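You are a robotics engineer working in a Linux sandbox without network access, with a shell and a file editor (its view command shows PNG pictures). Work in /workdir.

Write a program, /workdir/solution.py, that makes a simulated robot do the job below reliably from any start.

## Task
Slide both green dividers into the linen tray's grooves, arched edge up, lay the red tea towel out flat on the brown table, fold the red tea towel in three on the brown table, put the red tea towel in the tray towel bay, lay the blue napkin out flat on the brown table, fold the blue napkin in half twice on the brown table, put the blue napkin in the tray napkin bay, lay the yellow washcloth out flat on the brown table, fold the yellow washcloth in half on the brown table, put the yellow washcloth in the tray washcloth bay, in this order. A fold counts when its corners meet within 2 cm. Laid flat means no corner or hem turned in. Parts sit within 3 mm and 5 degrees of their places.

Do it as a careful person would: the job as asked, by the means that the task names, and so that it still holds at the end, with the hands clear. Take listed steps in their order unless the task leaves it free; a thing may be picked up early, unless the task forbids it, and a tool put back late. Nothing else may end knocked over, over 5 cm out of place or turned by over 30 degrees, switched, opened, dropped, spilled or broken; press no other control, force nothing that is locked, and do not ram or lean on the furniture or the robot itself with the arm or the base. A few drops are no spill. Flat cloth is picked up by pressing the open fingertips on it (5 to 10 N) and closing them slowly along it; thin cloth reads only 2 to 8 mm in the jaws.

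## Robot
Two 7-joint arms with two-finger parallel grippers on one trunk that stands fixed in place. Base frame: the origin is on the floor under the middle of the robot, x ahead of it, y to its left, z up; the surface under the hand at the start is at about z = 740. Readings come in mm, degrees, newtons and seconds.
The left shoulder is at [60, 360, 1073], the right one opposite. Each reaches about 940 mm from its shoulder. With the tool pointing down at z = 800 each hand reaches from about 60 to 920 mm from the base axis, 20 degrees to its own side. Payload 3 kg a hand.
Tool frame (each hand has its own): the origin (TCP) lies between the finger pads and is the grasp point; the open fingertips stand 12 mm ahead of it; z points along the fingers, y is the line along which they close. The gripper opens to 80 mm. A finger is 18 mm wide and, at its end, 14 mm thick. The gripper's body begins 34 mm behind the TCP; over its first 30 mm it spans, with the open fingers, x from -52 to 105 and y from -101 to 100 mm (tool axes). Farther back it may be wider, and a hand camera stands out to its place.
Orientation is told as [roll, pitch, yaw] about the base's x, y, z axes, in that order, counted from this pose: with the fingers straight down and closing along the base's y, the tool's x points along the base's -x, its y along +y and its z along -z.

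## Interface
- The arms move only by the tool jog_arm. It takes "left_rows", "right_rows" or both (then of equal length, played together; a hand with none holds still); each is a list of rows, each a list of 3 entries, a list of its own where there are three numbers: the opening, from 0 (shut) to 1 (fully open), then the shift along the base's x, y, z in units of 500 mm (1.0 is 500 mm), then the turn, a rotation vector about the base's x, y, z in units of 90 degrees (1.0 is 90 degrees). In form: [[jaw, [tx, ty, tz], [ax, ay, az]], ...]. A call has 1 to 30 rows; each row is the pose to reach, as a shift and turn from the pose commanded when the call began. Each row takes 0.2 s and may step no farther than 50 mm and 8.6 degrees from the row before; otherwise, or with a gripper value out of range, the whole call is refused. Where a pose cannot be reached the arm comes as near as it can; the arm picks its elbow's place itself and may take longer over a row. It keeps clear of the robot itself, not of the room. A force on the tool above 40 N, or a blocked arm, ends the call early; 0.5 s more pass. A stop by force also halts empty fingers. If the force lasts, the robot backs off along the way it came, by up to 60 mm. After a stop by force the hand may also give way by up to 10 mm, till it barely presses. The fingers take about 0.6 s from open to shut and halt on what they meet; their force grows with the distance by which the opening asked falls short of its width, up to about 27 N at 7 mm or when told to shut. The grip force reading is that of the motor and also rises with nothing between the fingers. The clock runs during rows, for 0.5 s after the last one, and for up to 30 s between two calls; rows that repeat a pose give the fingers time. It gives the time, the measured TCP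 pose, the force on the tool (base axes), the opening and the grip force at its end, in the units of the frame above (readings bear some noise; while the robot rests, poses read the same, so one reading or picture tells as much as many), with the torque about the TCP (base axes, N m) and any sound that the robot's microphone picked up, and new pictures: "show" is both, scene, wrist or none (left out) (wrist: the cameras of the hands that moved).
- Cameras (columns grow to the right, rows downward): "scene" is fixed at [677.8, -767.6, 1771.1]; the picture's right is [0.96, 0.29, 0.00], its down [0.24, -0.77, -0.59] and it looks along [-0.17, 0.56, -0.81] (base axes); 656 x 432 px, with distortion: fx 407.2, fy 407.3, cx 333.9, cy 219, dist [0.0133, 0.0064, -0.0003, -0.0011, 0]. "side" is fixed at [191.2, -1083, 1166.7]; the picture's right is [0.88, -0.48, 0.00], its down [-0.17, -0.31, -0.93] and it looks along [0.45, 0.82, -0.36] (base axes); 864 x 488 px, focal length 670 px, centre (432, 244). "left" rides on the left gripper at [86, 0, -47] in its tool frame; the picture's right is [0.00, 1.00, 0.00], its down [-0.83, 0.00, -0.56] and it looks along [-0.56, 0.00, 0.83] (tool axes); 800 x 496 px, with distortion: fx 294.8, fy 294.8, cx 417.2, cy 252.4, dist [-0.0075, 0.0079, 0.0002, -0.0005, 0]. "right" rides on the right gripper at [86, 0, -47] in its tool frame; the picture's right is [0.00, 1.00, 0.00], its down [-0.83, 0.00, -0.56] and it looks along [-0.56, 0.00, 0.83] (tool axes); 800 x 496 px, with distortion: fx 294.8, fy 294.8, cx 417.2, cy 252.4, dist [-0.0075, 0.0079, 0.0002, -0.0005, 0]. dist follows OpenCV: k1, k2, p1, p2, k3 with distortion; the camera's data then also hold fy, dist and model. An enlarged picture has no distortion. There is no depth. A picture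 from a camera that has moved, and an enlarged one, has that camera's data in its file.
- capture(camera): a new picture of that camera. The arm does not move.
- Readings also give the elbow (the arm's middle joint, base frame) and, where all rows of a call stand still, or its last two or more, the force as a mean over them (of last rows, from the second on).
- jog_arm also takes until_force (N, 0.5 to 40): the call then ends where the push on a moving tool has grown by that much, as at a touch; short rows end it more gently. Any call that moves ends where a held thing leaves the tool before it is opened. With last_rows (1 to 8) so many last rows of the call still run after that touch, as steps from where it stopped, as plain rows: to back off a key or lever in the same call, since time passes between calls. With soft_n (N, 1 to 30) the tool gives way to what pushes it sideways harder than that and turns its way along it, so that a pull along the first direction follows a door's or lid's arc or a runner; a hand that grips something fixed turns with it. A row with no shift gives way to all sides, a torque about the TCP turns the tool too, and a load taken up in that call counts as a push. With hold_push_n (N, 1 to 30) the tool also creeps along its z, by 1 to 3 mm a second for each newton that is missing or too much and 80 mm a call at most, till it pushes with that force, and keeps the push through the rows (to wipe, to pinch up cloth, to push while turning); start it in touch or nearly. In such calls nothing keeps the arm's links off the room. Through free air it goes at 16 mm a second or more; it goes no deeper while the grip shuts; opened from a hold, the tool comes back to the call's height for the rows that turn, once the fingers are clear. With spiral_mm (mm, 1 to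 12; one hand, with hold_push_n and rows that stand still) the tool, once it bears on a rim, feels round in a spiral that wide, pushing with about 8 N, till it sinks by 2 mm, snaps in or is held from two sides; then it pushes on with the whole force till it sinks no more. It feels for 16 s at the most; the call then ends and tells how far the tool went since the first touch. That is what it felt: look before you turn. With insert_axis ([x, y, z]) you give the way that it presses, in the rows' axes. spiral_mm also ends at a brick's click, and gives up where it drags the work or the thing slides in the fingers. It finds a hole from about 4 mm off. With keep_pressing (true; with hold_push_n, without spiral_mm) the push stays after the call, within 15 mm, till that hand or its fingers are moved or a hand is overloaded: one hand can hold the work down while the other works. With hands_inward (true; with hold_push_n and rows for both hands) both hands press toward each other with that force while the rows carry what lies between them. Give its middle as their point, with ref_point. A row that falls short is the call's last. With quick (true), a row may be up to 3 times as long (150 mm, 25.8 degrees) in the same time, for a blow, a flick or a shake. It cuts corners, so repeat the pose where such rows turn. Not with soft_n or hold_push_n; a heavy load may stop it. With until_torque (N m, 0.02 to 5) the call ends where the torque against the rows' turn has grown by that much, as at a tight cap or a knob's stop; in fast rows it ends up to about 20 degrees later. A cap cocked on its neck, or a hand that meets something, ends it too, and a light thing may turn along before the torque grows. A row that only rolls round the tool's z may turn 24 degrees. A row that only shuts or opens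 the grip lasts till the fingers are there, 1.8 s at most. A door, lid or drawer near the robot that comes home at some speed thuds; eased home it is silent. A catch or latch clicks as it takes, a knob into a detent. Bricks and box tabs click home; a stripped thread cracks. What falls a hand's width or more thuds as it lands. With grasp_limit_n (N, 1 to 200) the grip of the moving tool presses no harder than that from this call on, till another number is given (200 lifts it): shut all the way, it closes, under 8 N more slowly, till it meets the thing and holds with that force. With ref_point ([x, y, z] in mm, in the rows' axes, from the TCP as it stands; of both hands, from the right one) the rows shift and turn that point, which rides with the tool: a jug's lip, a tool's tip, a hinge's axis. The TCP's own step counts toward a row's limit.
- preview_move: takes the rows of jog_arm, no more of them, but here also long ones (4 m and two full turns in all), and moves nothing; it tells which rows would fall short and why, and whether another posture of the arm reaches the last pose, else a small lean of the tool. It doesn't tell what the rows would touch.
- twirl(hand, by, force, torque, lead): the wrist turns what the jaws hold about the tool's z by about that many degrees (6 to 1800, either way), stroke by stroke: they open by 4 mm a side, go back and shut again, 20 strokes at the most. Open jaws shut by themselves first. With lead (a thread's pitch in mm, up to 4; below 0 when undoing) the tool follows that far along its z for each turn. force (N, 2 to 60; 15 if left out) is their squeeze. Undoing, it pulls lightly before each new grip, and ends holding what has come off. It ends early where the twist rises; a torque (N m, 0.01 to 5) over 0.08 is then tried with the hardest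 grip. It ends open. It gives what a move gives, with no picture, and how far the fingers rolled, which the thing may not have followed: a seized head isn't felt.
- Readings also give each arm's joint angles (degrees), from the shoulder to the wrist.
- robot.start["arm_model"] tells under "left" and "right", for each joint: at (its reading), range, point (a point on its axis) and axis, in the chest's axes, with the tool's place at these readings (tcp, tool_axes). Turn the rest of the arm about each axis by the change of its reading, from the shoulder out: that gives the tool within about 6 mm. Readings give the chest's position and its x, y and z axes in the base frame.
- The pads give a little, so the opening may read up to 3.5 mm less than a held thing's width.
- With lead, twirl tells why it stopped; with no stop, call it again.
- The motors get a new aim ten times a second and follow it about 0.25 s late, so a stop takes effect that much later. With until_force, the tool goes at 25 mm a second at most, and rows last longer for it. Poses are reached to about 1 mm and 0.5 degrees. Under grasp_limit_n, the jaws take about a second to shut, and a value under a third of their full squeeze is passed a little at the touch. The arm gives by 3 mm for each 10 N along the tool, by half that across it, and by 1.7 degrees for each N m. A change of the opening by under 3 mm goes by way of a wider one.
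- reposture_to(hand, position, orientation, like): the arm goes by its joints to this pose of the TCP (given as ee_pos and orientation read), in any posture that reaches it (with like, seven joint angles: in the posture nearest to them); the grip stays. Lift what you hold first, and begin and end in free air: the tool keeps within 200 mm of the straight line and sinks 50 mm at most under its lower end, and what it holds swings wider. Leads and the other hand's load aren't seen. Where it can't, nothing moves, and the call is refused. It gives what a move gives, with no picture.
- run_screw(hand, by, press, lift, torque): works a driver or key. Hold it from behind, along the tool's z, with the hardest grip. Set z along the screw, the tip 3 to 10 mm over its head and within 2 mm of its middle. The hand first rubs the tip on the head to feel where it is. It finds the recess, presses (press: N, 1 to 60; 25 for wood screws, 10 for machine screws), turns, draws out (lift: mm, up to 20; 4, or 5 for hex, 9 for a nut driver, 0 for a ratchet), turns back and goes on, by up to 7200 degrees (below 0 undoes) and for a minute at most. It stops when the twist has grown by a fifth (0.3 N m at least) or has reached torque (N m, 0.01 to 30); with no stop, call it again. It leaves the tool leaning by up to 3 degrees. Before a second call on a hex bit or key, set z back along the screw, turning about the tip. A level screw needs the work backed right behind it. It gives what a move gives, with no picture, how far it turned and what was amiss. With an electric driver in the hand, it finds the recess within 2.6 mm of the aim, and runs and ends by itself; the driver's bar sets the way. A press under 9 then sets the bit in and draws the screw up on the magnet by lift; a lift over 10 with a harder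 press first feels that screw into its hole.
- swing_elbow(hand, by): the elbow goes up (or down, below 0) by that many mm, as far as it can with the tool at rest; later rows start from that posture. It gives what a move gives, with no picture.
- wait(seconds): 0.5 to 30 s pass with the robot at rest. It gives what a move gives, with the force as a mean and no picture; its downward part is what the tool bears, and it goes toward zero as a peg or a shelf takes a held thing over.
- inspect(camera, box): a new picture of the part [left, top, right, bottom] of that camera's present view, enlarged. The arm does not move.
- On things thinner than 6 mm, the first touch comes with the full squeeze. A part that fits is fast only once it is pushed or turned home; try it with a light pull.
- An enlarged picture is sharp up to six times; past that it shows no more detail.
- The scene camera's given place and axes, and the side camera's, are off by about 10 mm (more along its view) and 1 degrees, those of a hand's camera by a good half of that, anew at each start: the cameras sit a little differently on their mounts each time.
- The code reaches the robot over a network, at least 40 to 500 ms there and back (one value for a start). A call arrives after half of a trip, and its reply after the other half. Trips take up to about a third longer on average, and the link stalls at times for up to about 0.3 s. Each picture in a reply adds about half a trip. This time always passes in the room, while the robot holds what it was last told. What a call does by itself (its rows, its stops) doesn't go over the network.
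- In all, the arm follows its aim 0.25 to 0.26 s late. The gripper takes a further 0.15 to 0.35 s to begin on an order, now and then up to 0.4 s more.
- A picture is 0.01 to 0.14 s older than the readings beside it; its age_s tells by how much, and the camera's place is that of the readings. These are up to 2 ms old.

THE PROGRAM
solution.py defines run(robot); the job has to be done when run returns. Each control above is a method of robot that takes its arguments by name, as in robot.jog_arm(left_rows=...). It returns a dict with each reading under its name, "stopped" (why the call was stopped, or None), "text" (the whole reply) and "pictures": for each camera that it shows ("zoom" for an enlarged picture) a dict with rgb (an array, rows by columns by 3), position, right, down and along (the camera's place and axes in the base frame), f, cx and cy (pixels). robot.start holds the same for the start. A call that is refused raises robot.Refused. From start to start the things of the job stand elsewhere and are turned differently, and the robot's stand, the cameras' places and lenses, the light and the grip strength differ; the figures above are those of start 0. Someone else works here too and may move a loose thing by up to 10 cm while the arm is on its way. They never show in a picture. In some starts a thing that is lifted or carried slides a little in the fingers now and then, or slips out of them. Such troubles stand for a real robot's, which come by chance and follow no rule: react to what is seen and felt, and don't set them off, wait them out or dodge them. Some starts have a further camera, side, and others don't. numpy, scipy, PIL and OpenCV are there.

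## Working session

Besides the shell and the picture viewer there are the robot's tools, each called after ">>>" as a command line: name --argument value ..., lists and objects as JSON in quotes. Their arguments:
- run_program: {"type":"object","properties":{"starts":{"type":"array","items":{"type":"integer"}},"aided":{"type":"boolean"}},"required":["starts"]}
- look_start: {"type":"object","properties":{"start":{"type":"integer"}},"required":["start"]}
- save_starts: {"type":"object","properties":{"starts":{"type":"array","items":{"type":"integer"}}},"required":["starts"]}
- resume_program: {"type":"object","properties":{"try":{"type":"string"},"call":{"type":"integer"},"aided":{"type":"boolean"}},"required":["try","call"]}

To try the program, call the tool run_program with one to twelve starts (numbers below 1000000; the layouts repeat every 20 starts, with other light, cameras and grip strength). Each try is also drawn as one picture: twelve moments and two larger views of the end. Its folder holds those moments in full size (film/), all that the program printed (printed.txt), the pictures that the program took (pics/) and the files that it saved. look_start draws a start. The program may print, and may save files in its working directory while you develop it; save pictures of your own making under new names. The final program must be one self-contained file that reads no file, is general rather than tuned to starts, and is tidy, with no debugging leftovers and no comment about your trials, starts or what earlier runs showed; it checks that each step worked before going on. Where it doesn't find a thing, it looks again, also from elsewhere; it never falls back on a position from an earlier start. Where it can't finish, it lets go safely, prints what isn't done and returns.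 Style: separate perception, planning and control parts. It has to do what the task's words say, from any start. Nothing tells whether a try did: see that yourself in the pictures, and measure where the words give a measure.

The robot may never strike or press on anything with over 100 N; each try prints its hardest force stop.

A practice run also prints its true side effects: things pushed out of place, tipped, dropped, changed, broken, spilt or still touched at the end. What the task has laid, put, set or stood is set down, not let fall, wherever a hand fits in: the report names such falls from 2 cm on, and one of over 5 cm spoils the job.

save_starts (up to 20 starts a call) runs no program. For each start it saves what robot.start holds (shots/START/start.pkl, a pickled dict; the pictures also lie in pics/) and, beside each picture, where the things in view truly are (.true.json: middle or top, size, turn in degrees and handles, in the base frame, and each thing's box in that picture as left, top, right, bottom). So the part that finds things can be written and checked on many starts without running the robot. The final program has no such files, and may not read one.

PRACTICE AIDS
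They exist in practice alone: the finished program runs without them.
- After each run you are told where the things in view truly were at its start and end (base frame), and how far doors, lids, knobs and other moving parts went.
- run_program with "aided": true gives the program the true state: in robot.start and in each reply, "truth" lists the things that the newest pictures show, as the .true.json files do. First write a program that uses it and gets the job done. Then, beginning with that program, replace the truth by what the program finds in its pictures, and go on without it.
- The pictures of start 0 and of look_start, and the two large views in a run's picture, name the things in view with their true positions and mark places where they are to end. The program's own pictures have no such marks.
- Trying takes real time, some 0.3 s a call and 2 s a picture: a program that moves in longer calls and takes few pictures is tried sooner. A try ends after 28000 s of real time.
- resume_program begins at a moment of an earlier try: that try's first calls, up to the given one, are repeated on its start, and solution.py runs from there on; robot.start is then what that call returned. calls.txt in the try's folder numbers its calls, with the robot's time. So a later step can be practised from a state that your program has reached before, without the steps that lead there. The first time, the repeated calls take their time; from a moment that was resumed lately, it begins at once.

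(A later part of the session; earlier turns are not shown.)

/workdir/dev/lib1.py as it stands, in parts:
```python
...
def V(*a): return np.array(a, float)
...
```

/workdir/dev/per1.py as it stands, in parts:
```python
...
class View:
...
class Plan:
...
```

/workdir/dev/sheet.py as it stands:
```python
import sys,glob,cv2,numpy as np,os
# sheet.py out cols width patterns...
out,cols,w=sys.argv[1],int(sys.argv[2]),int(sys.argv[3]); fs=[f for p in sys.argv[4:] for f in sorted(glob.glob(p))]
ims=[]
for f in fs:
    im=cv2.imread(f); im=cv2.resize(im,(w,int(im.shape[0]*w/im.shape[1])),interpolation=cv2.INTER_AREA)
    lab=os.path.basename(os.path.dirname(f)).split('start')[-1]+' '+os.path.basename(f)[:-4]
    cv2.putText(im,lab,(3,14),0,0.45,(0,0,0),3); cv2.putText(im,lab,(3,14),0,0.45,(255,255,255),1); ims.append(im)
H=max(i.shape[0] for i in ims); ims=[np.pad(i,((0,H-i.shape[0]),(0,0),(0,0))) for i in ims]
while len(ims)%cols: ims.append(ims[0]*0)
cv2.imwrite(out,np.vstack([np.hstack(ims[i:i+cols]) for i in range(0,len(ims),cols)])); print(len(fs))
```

```bash
cd /workdir && grep -E "GRASP|shut|lift|carry|toe|butt|heel|slide|seat|  T " runs/007_start8/log.txt | cut -c1-200; grep -h -A1 -E "slide|seat" runs/007_start9/log.txt | cut -c1-220;  grep -h -E "^8[0-9][0-9] " runs/007_*/log.txt | cut -c1-420 | head -6; grep -h "reach" runs/007_*/log.txt | grep -v "^8" | cut -c1-250 | head
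```

```text
GRASP 0 0 0 508.27176494793355
[20] shut t=35.2  r:[614.9, -160.0, 785.6] [0.0, 0.0, 109.7] F[0.06, -0.16, 0.07] w10.0
[22] lift t=37.1  r:[613.7, -160.1, 854.4] [0.0, 0.0, 109.7] F[-0.46, -0.1, -0.65] w10.0
  T [0.04, -0.01, -0.03]
[24] carry t=39.7  r:[719.2, -480.0, 855.3] [-0.1, -2.1, 89.7] F[0.4, -0.6, -1.1] w10.0
[31] toe t=46.0  r:[722.5, -478.1, 828.0] [-0.2, -2.0, 89.8] F[0.2, 0.4, -0.5] w10.0
  T [-0.07, 0.0, 0.06]
[32] butt t=47.0  r:[722.6, -481.1, 827.6] [-0.1, -2.0, 89.8] F[-0.3, -0.1, -1.1] w10.0
  T [-0.05, 0.01, 0.06]
[33] heel t=48.4  r:[722.5, -480.0, 820.8] [0.0, -0.5, 89.9] F[1.1, -2.2, 1.2] w10.0
  T [0.37, -0.04, -0.02]
[34] slide t=49.9 stopped in row 5 (right hand): the force on the tool changed by as muc r:[722.8, -480.9, 807.3] [0.0, -0.3, 89.9] F[0.5, -3.5, 0.8] w10.0
  T [0.14, -0.03, 0.02]
[35] seat t=51.3 stopped in row 4 (right hand): the force on the tool changed by as muc r:[723.1, -480.5, 805.7] [0.1, -0.4, 90.0] F[0.4, -0.7, -0.3] w10.0
  T [0.28, -0.01, 0.04] bottom 765.1
GRASP 0 0 0 556.4179346562684
[50] shut t=73.0  r:[660.3, -143.7, 786.5] [0.1, 0.0, 110.2] F[0.11, -0.07, 0.25] w9.7
[52] lift t=74.9  r:[660.3, -144.8, 855.6] [0.1, 0.0, 110.3] F[0.44, -0.04, 0.27] w0.0
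  T [-0.01, 0.0, 0.02]
[54] carry t=75.7 stopped in row 1 (right hand): the held thing left the tool; the comma r:[660.0, -146.6, 855.4] [0.1, 0.0, 110.1] F[0.8, -1.5, 0.7] w0.0
[61] toe t=83.4  r:[526.9, -477.8, 829.9] [-0.1, -2.0, 90.3] F[-0.1, -0.3, 0.2] w0.0
  T [0.0, 0.01, -0.02]
[62] butt t=84.4  r:[527.7, -479.6, 828.8] [-0.1, -2.0, 90.3] F[-0.3, -0.4, 0.4] w0.0
  T [0.0, -0.02, -0.01]
[63] heel t=85.8  r:[527.5, -478.5, 821.3] [0.1, -0.1, 90.3] F[-0.3, -0.5, -0.2] w0.0
  T [-0.04, -0.02, -0.01]
[64] slide t=87.7  r:[528.5, -478.0, 793.1] [0.1, -0.1, 90.3] F[0.1, 0.5, -0.4] w0.0
  T [-0.02, 0.0, -0.02]
[65] seat t=89.5  r:[528.6, -478.1, 786.1] [0.1, -0.2, 90.3] F[0.5, 0.0, -0.3] w0.0
  T [-0.01, 0.01, 0.0] bottom 744.6
[34] slide t=59.2 stopped in row 6 (right hand): the force on the tool changed by as muc r:[722.3, -479.8, 807.3] [-0.1, 0.2, 89.6] F[-0.2, 2.8, 1.9] w9.2
  T [-0.28, 0.0, -0.03]
[35] seat t=60.7 stopped in row 4 (right hand): the force on the tool changed by as muc r:[721.9, -479.9, 807.4] [-0.3, 0.1, 89.6] F[2.5, 1.8, 1.1] w9.2
  T [-0.25, -0.07, 0.01] bottom 766.0
--
[64] slide t=102.0  r:[527.5, -480.1, 792.0] [0.0, -0.1, 90.3] F[-0.9, 0.5, 0.1] w9.8
  T [-0.04, 0.0, -0.3]
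[65] seat t=103.8 stopped in row 5 (right hand): the force on the tool changed by as muc r:[527.5, -480.4, 788.8] [0.0, 0.2, 90.3] F[-0.2, -0.3, 0.4] w9.8
  T [-0.09, -0.03, -0.09] bottom 747.9
800 691 {'stopped': None, 'text': 'every row is in reach', 'every row is in reach': '', 'pictures': {}}
815 705 {'stopped': None, 'text': 'every row is in reach', 'every row is in reach': '', 'pictures': {}}
825 715 {'stopped': None, 'text': 'every row is in reach', 'every row is in reach': '', 'pictures': {}}
835 724 {'stopped': None, 'text': 'right hand would fall short: row 1 (row 1: the arm is stretched; short by 5.0 mm and 0.0 degrees; no clear posture reaches the last pose from here; it does with the tool turned by [0.0, -30.0, 0.0] degrees about the base axes)', 'right hand would fall short': 'row 1 (row 1: the arm is stretched; short by 5.0 mm and 0.0 degrees; no clear posture reaches the last pose from here; it do
845 734 {'stopped': None, 'text': 'right hand would fall short: row 1 (row 1: the arm is stretched; short by 15.0 mm and 0.0 degrees; no clear posture reaches the last pose from here; it does with the tool turned by [0.0, -30.0, 0.0] degrees about the base axes)', 'right hand would fall short': 'row 1 (row 1: the arm is stretched; short by 15.0 mm and 0.0 degrees; no clear posture reaches the last pose from here; it 
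855 743 {'stopped': None, 'text': 'right hand would fall short: row 1 (row 1: the arm is stretched; short by 25.0 mm and 0.0 degrees; no clear posture reaches the last pose from here; it does with the tool turned by [0.0, -30.0, 0.0] degrees about the base axes)', 'right hand would fall short': 'row 1 (row 1: the arm is stretched; short by 25.0 mm and 0.0 degrees; no clear posture reaches the last pose from here; it 
```

```bash
cd /workdir && cat > dev/t.py <<'E'
exec(open('dev/lib1.py').read()); exec(open('dev/per1.py').read())
rows=[]
for st in (0,7,8,16):
    r=[]
    for n in ('groove0','div0','div1','final'):
        pic,m,xy,yaw,T=pickle.load(open(f'runs/007_start{st}/{n}.pkl','rb'))
        im=pic['rgb']; r.append(cv2.resize(im,(480,298),interpolation=cv2.INTER_AREA))
    rows.append(np.hstack(r))
cv2.imwrite('v/a.png',np.vstack(rows)[:,:,::-1]); print(pic['rgb'].shape)
E
python3 dev/t.py; ls runs/007_start8 runs/007_start8/film;  python3 dev/sheet.py v/b.png 3 640 'runs/007_start8/s0[2-6]*.jpg'
```

```text
(499, 800, 3)
runs/007_start8:
calls.txt
div0.pkl
div1.pkl
film
film.png
final.pkl
groove0.pkl
groove1.pkl
log.txt
pics
printed.txt
s001_s.jpg
s021_grip0.jpg
s023_held0.jpg
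s030_hover0.jpg
s051_grip1.jpg
s053_held1.jpg
s060_hover1.jpg
solution.py
survey.pkl

runs/007_start8/film:
00_0s.png
01_7s.png
02_18s.png
03_29s.png
04_35s.png
05_46s.png
06_51s.png
07_65s.png
08_71s.png
09_81s.png
10_88s.png
11_95s.png
6
```

View /workdir/v/a.png

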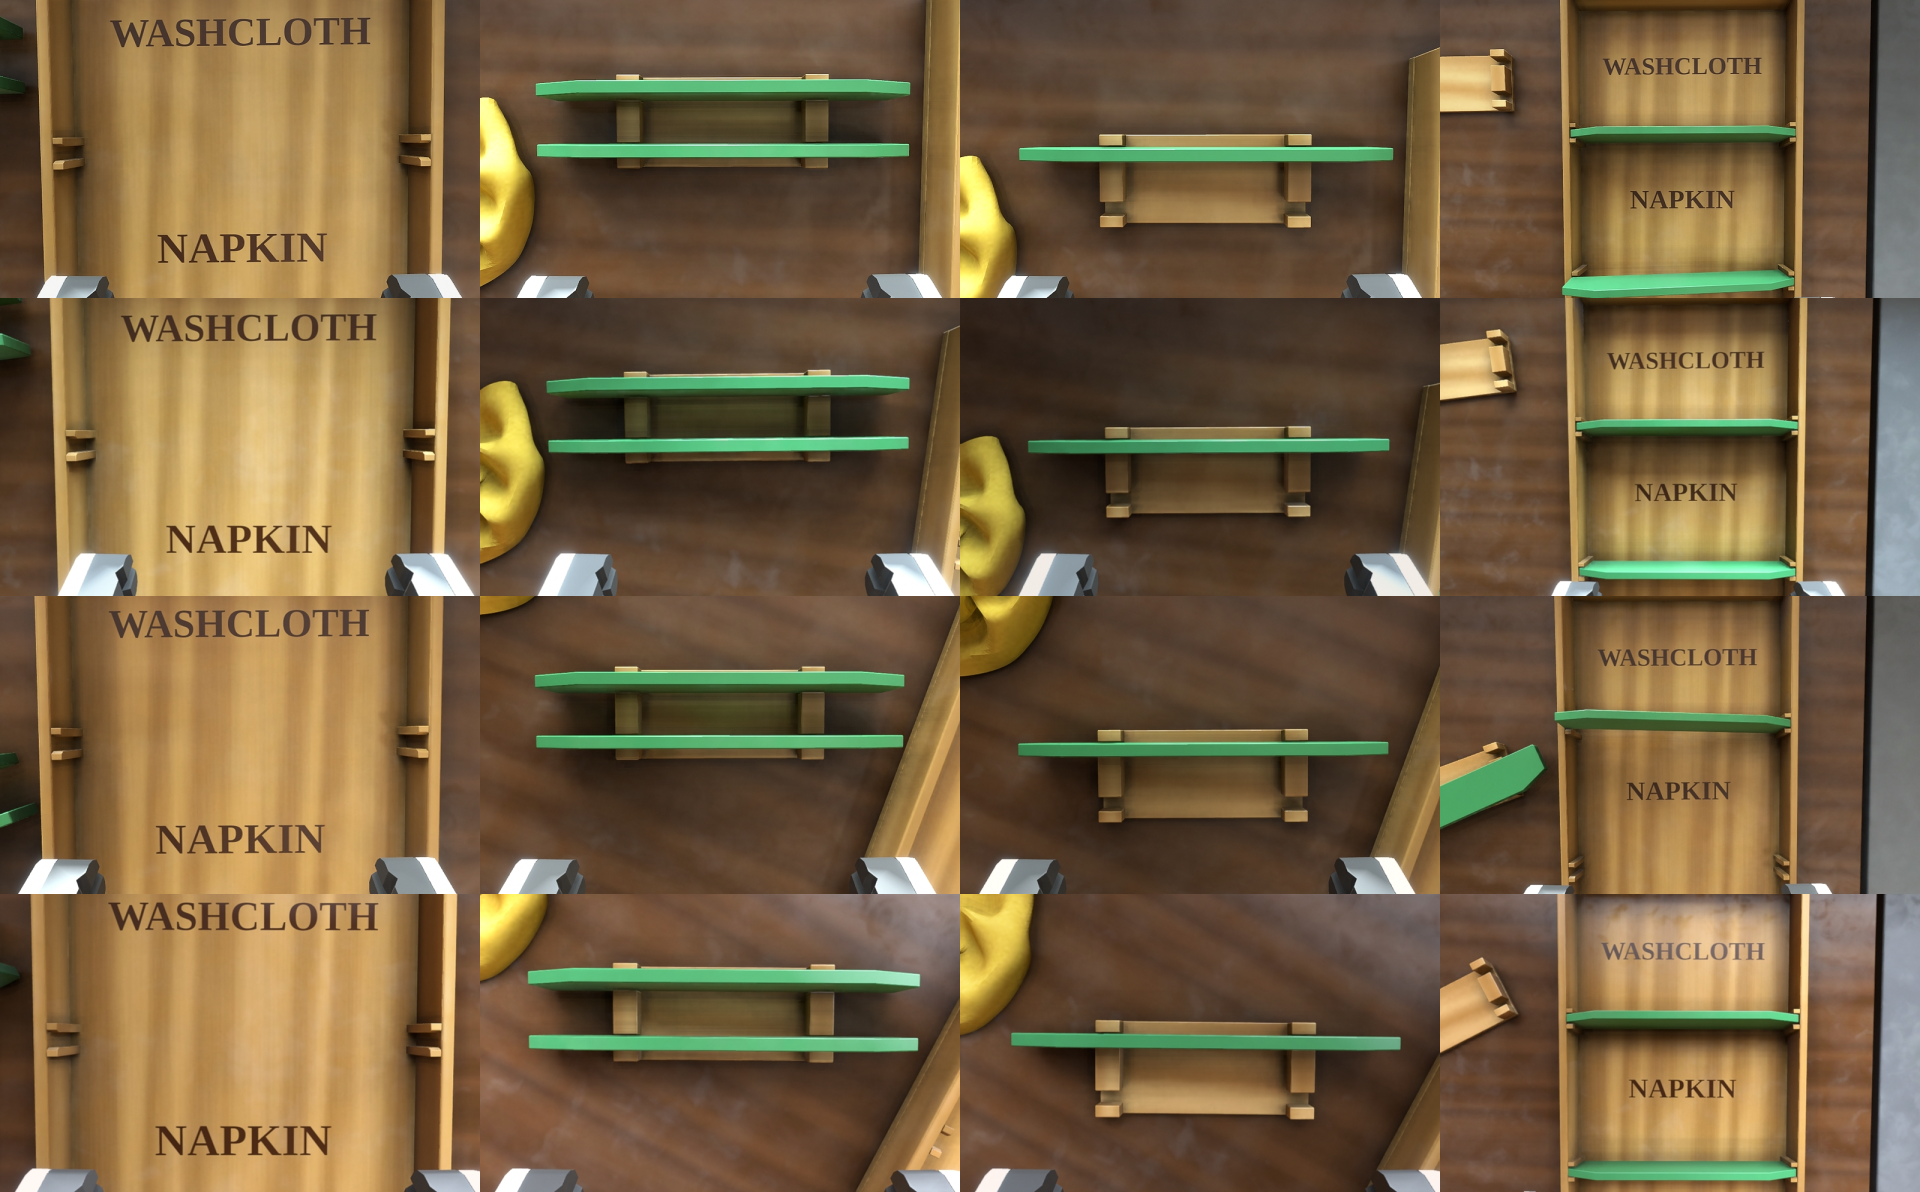

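View /workdir/v/b.png

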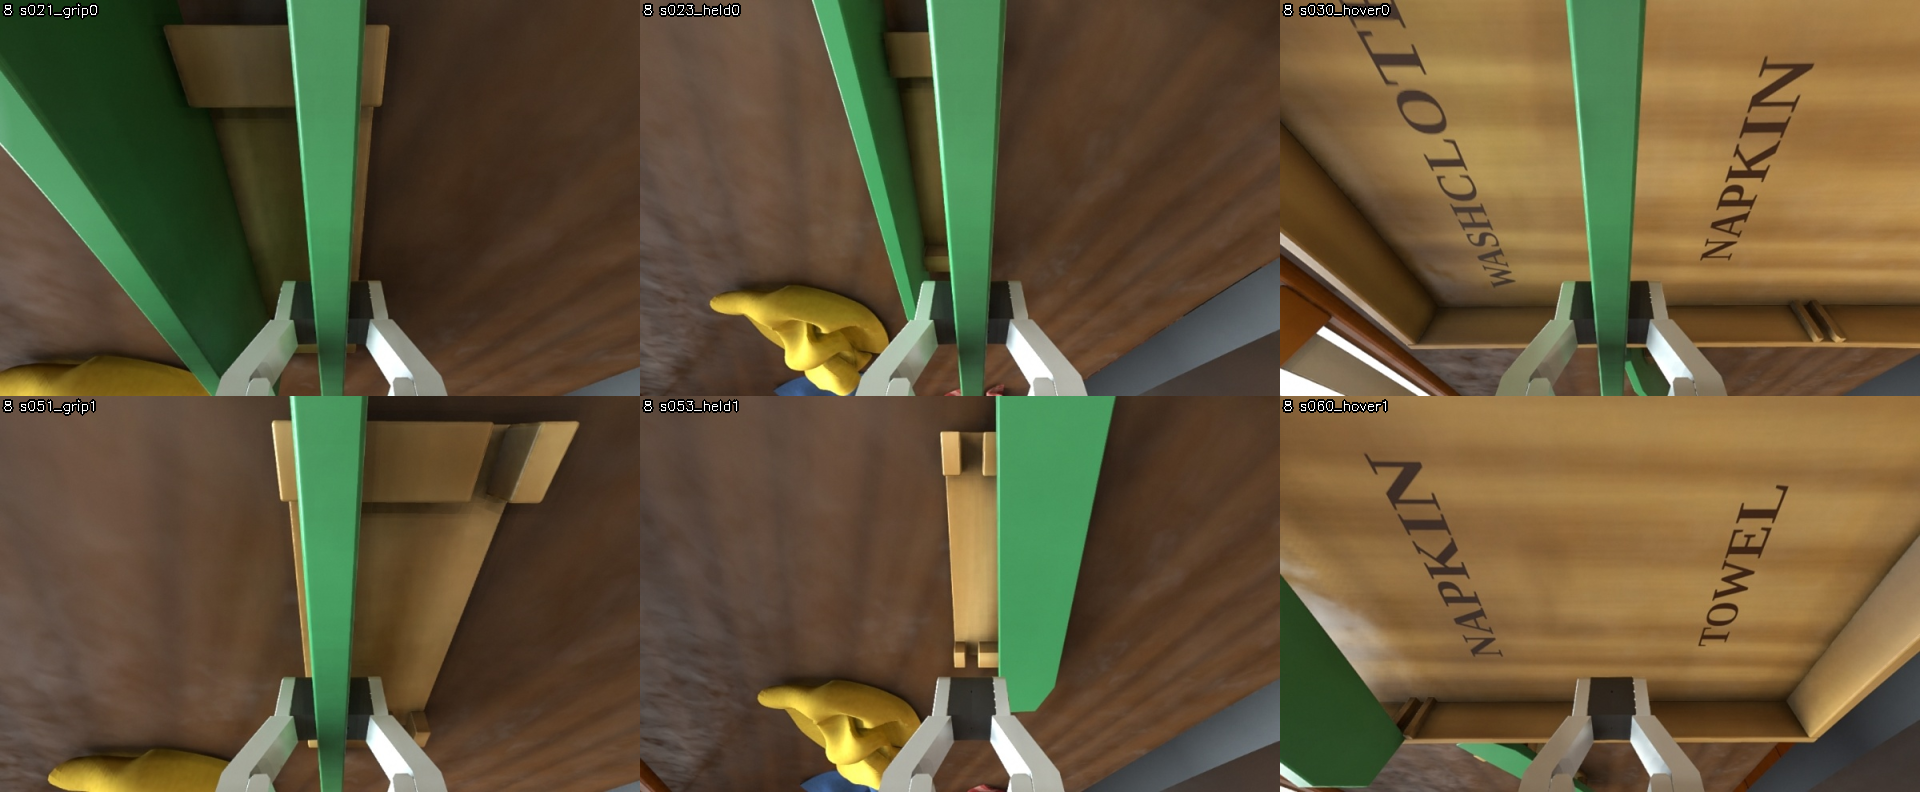

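```bash
cd /workdir && for d in runs/007_*; do echo $d $(grep -E "GRASP|bottom" $d/log.txt | sed -E 's/.*bottom/b/; s/(\.[0-9])[0-9]+/\1/g') $(grep -E " (shut|lift|butt) " $d/log.txt | sed -E 's/.* w/w/'); done; python3 dev/sheet.py v/b.png 8 240 'runs/007_*/s*_grip*.jpg' 'runs/007_*/s*_hover*.jpg'; cat runs/007_start8/calls.txt | sed -n 48,56p
```

```text
runs/007_start0 GRASP 0 0 0 667.8 b 748.1 GRASP 20 5 0 705.3 b 784.0 w9.8 w9.8 w9.8 w9.6 w9.6 w9.6
runs/007_start10 GRASP 0 0 0 651.9 b 747.8 GRASP 0 0 0 695.0 b 748.0 w9.7 w9.7 w9.7 w9.7 w9.7 w9.7
runs/007_start13 GRASP 0 0 0 606.7 b 748.0 GRASP 0 0 0 646.1 b 748.3 w9.7 w9.7 w9.7 w9.7 w9.7 w9.7
runs/007_start16 GRASP 0 0 0 603.0 b 748.0 GRASP 0 0 0 650.0 b 747.9 w9.8 w9.8 w9.8 w10.0 w10.0 w10.0
runs/007_start18 GRASP 0 0 0 586.1 b 748.1 GRASP 0 0 0 619.2 b 747.9 w9.8 w9.8 w9.8 w9.6 w9.6 w9.6
runs/007_start2 GRASP 0 0 0 573.4 b 748.0 GRASP 0 0 0 620.7 b 748.3 w9.9 w9.9 w9.9 w9.5 w9.4 w9.5
runs/007_start4 GRASP 0 0 0 643.6 b 748.0 GRASP 0 0 0 687.3 b 747.9 w9.4 w9.4 w9.4 w9.6 w9.6 w9.6
runs/007_start5 GRASP 0 0 0 677.9 b 747.8 GRASP 40 14 0 707.4 b 748.3 w10.0 w9.8 w9.8 w9.9 w9.9 w9.6
runs/007_start6 GRASP 0 0 0 664.3 b 748.0 GRASP 45 15 3 706.8 b 747.8 w9.9 w9.9 w9.9 w9.5 w9.5 w9.5
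runs/007_start7 GRASP 0 0 0 679.7 b 747.8 GRASP 45 15 3 708.1 b 748.0 w9.8 w9.5 w9.5 w9.6 w9.6 w9.6
runs/007_start8 GRASP 0 0 0 508.2 b 765.1 GRASP 0 0 0 556.4 b 744.6 w10.0 w10.0 w10.0 w9.7 w0.0 w0.0
runs/007_start9 GRASP 0 0 0 598.8 b 766.0 GRASP 0 0 0 635.6 b 747.9 w9.2 w9.2 w9.3 w9.8 w9.8 w9.8
48
48 70.5 s jog_arm
49 71.5 s jog_arm
50 73.0 s jog_arm
51 73.1 s capture
52 74.9 s jog_arm
53 74.9 s capture
54 75.7 s jog_arm
55 78.2 s jog_arm
56 79.1 s jog_arm
```

View /workdir/v/b.png

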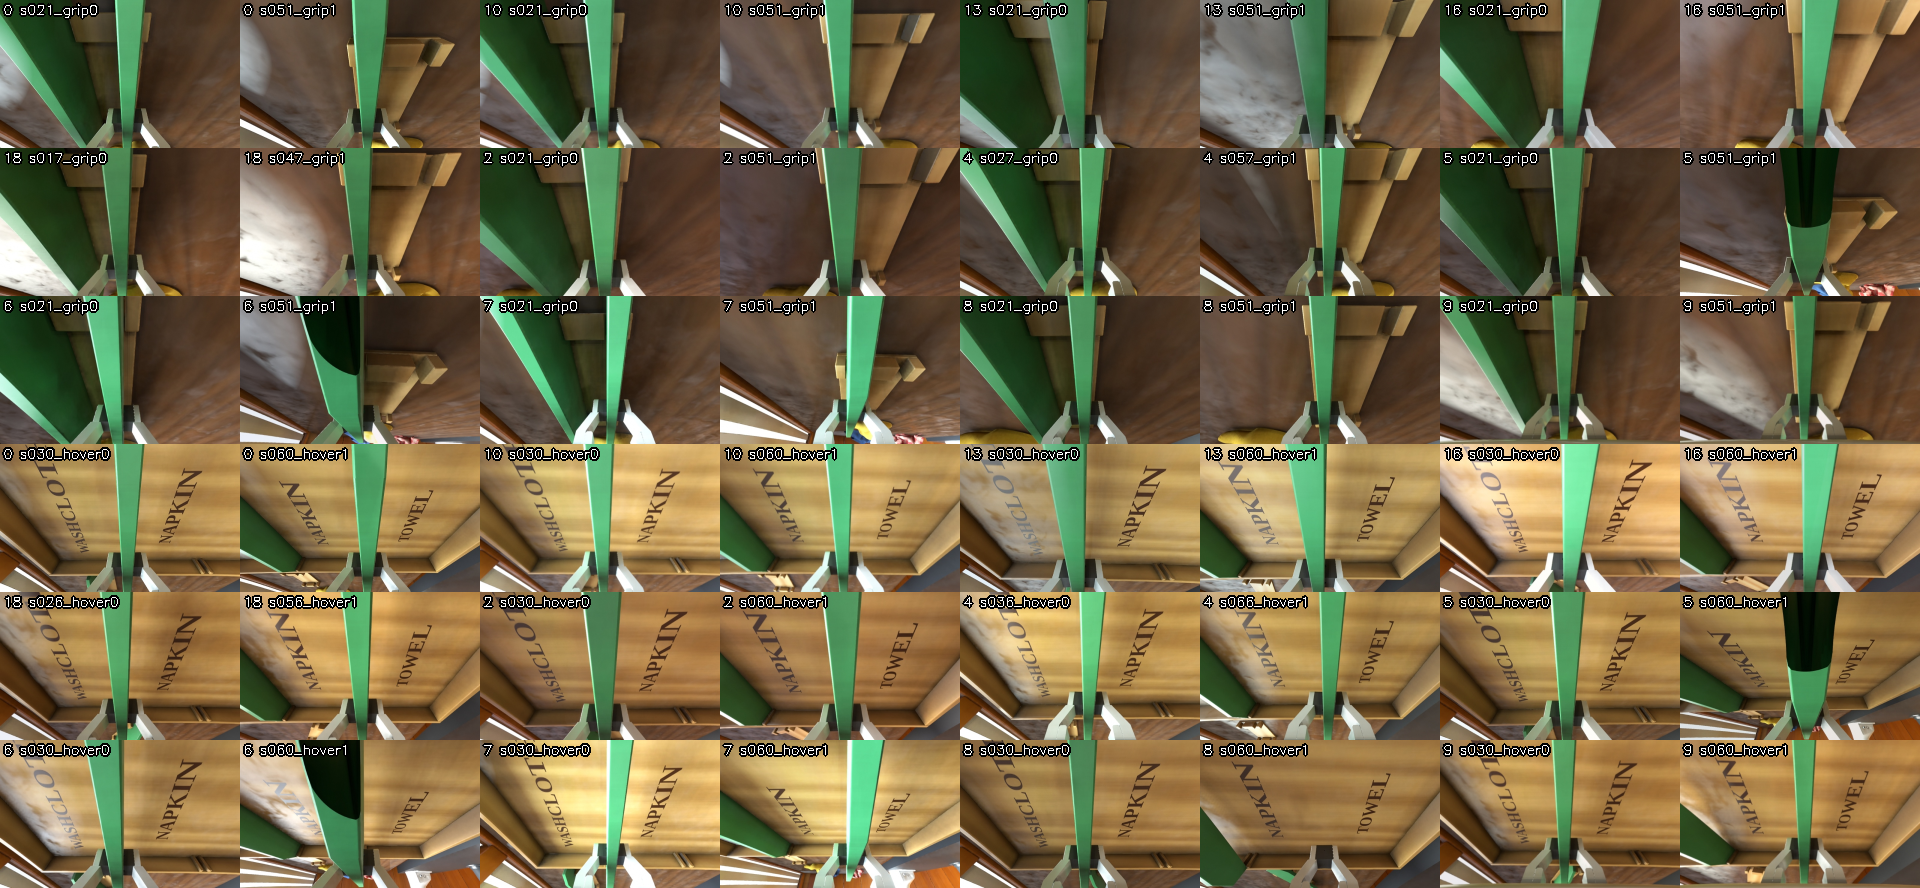

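```bash
cd /workdir && cat > dev/t.py <<'E'
exec(open('dev/lib1.py').read()); exec(open('dev/per1.py').read())
import glob
rows=[]
for st in (0,2,4,5,7,8,9,10,13,16,18,6):
    r=[]
    for n in ('groove0','groove1'):
        pic,m,xy,yaw,T=pickle.load(open(f'runs/007_start{st}/{n}.pkl','rb'))
        v=View(pic,m)
        for sg in (-1,1):
            pl=Plan(v,xy+V(0,sg*146),20,785,0.25); im=pl.rgb.copy()
            im[80,::4]=(255,0,0); im[::4,80+sg*44]=(255,0,0); im[::4,80+sg*4]=(0,0,255); r.append(im)
    rows.append(np.vstack(r))
cv2.imwrite('v/a.png',np.hstack(rows)[:,:,::-1])
E
python3 dev/t.py
```

```text
(no output)
```

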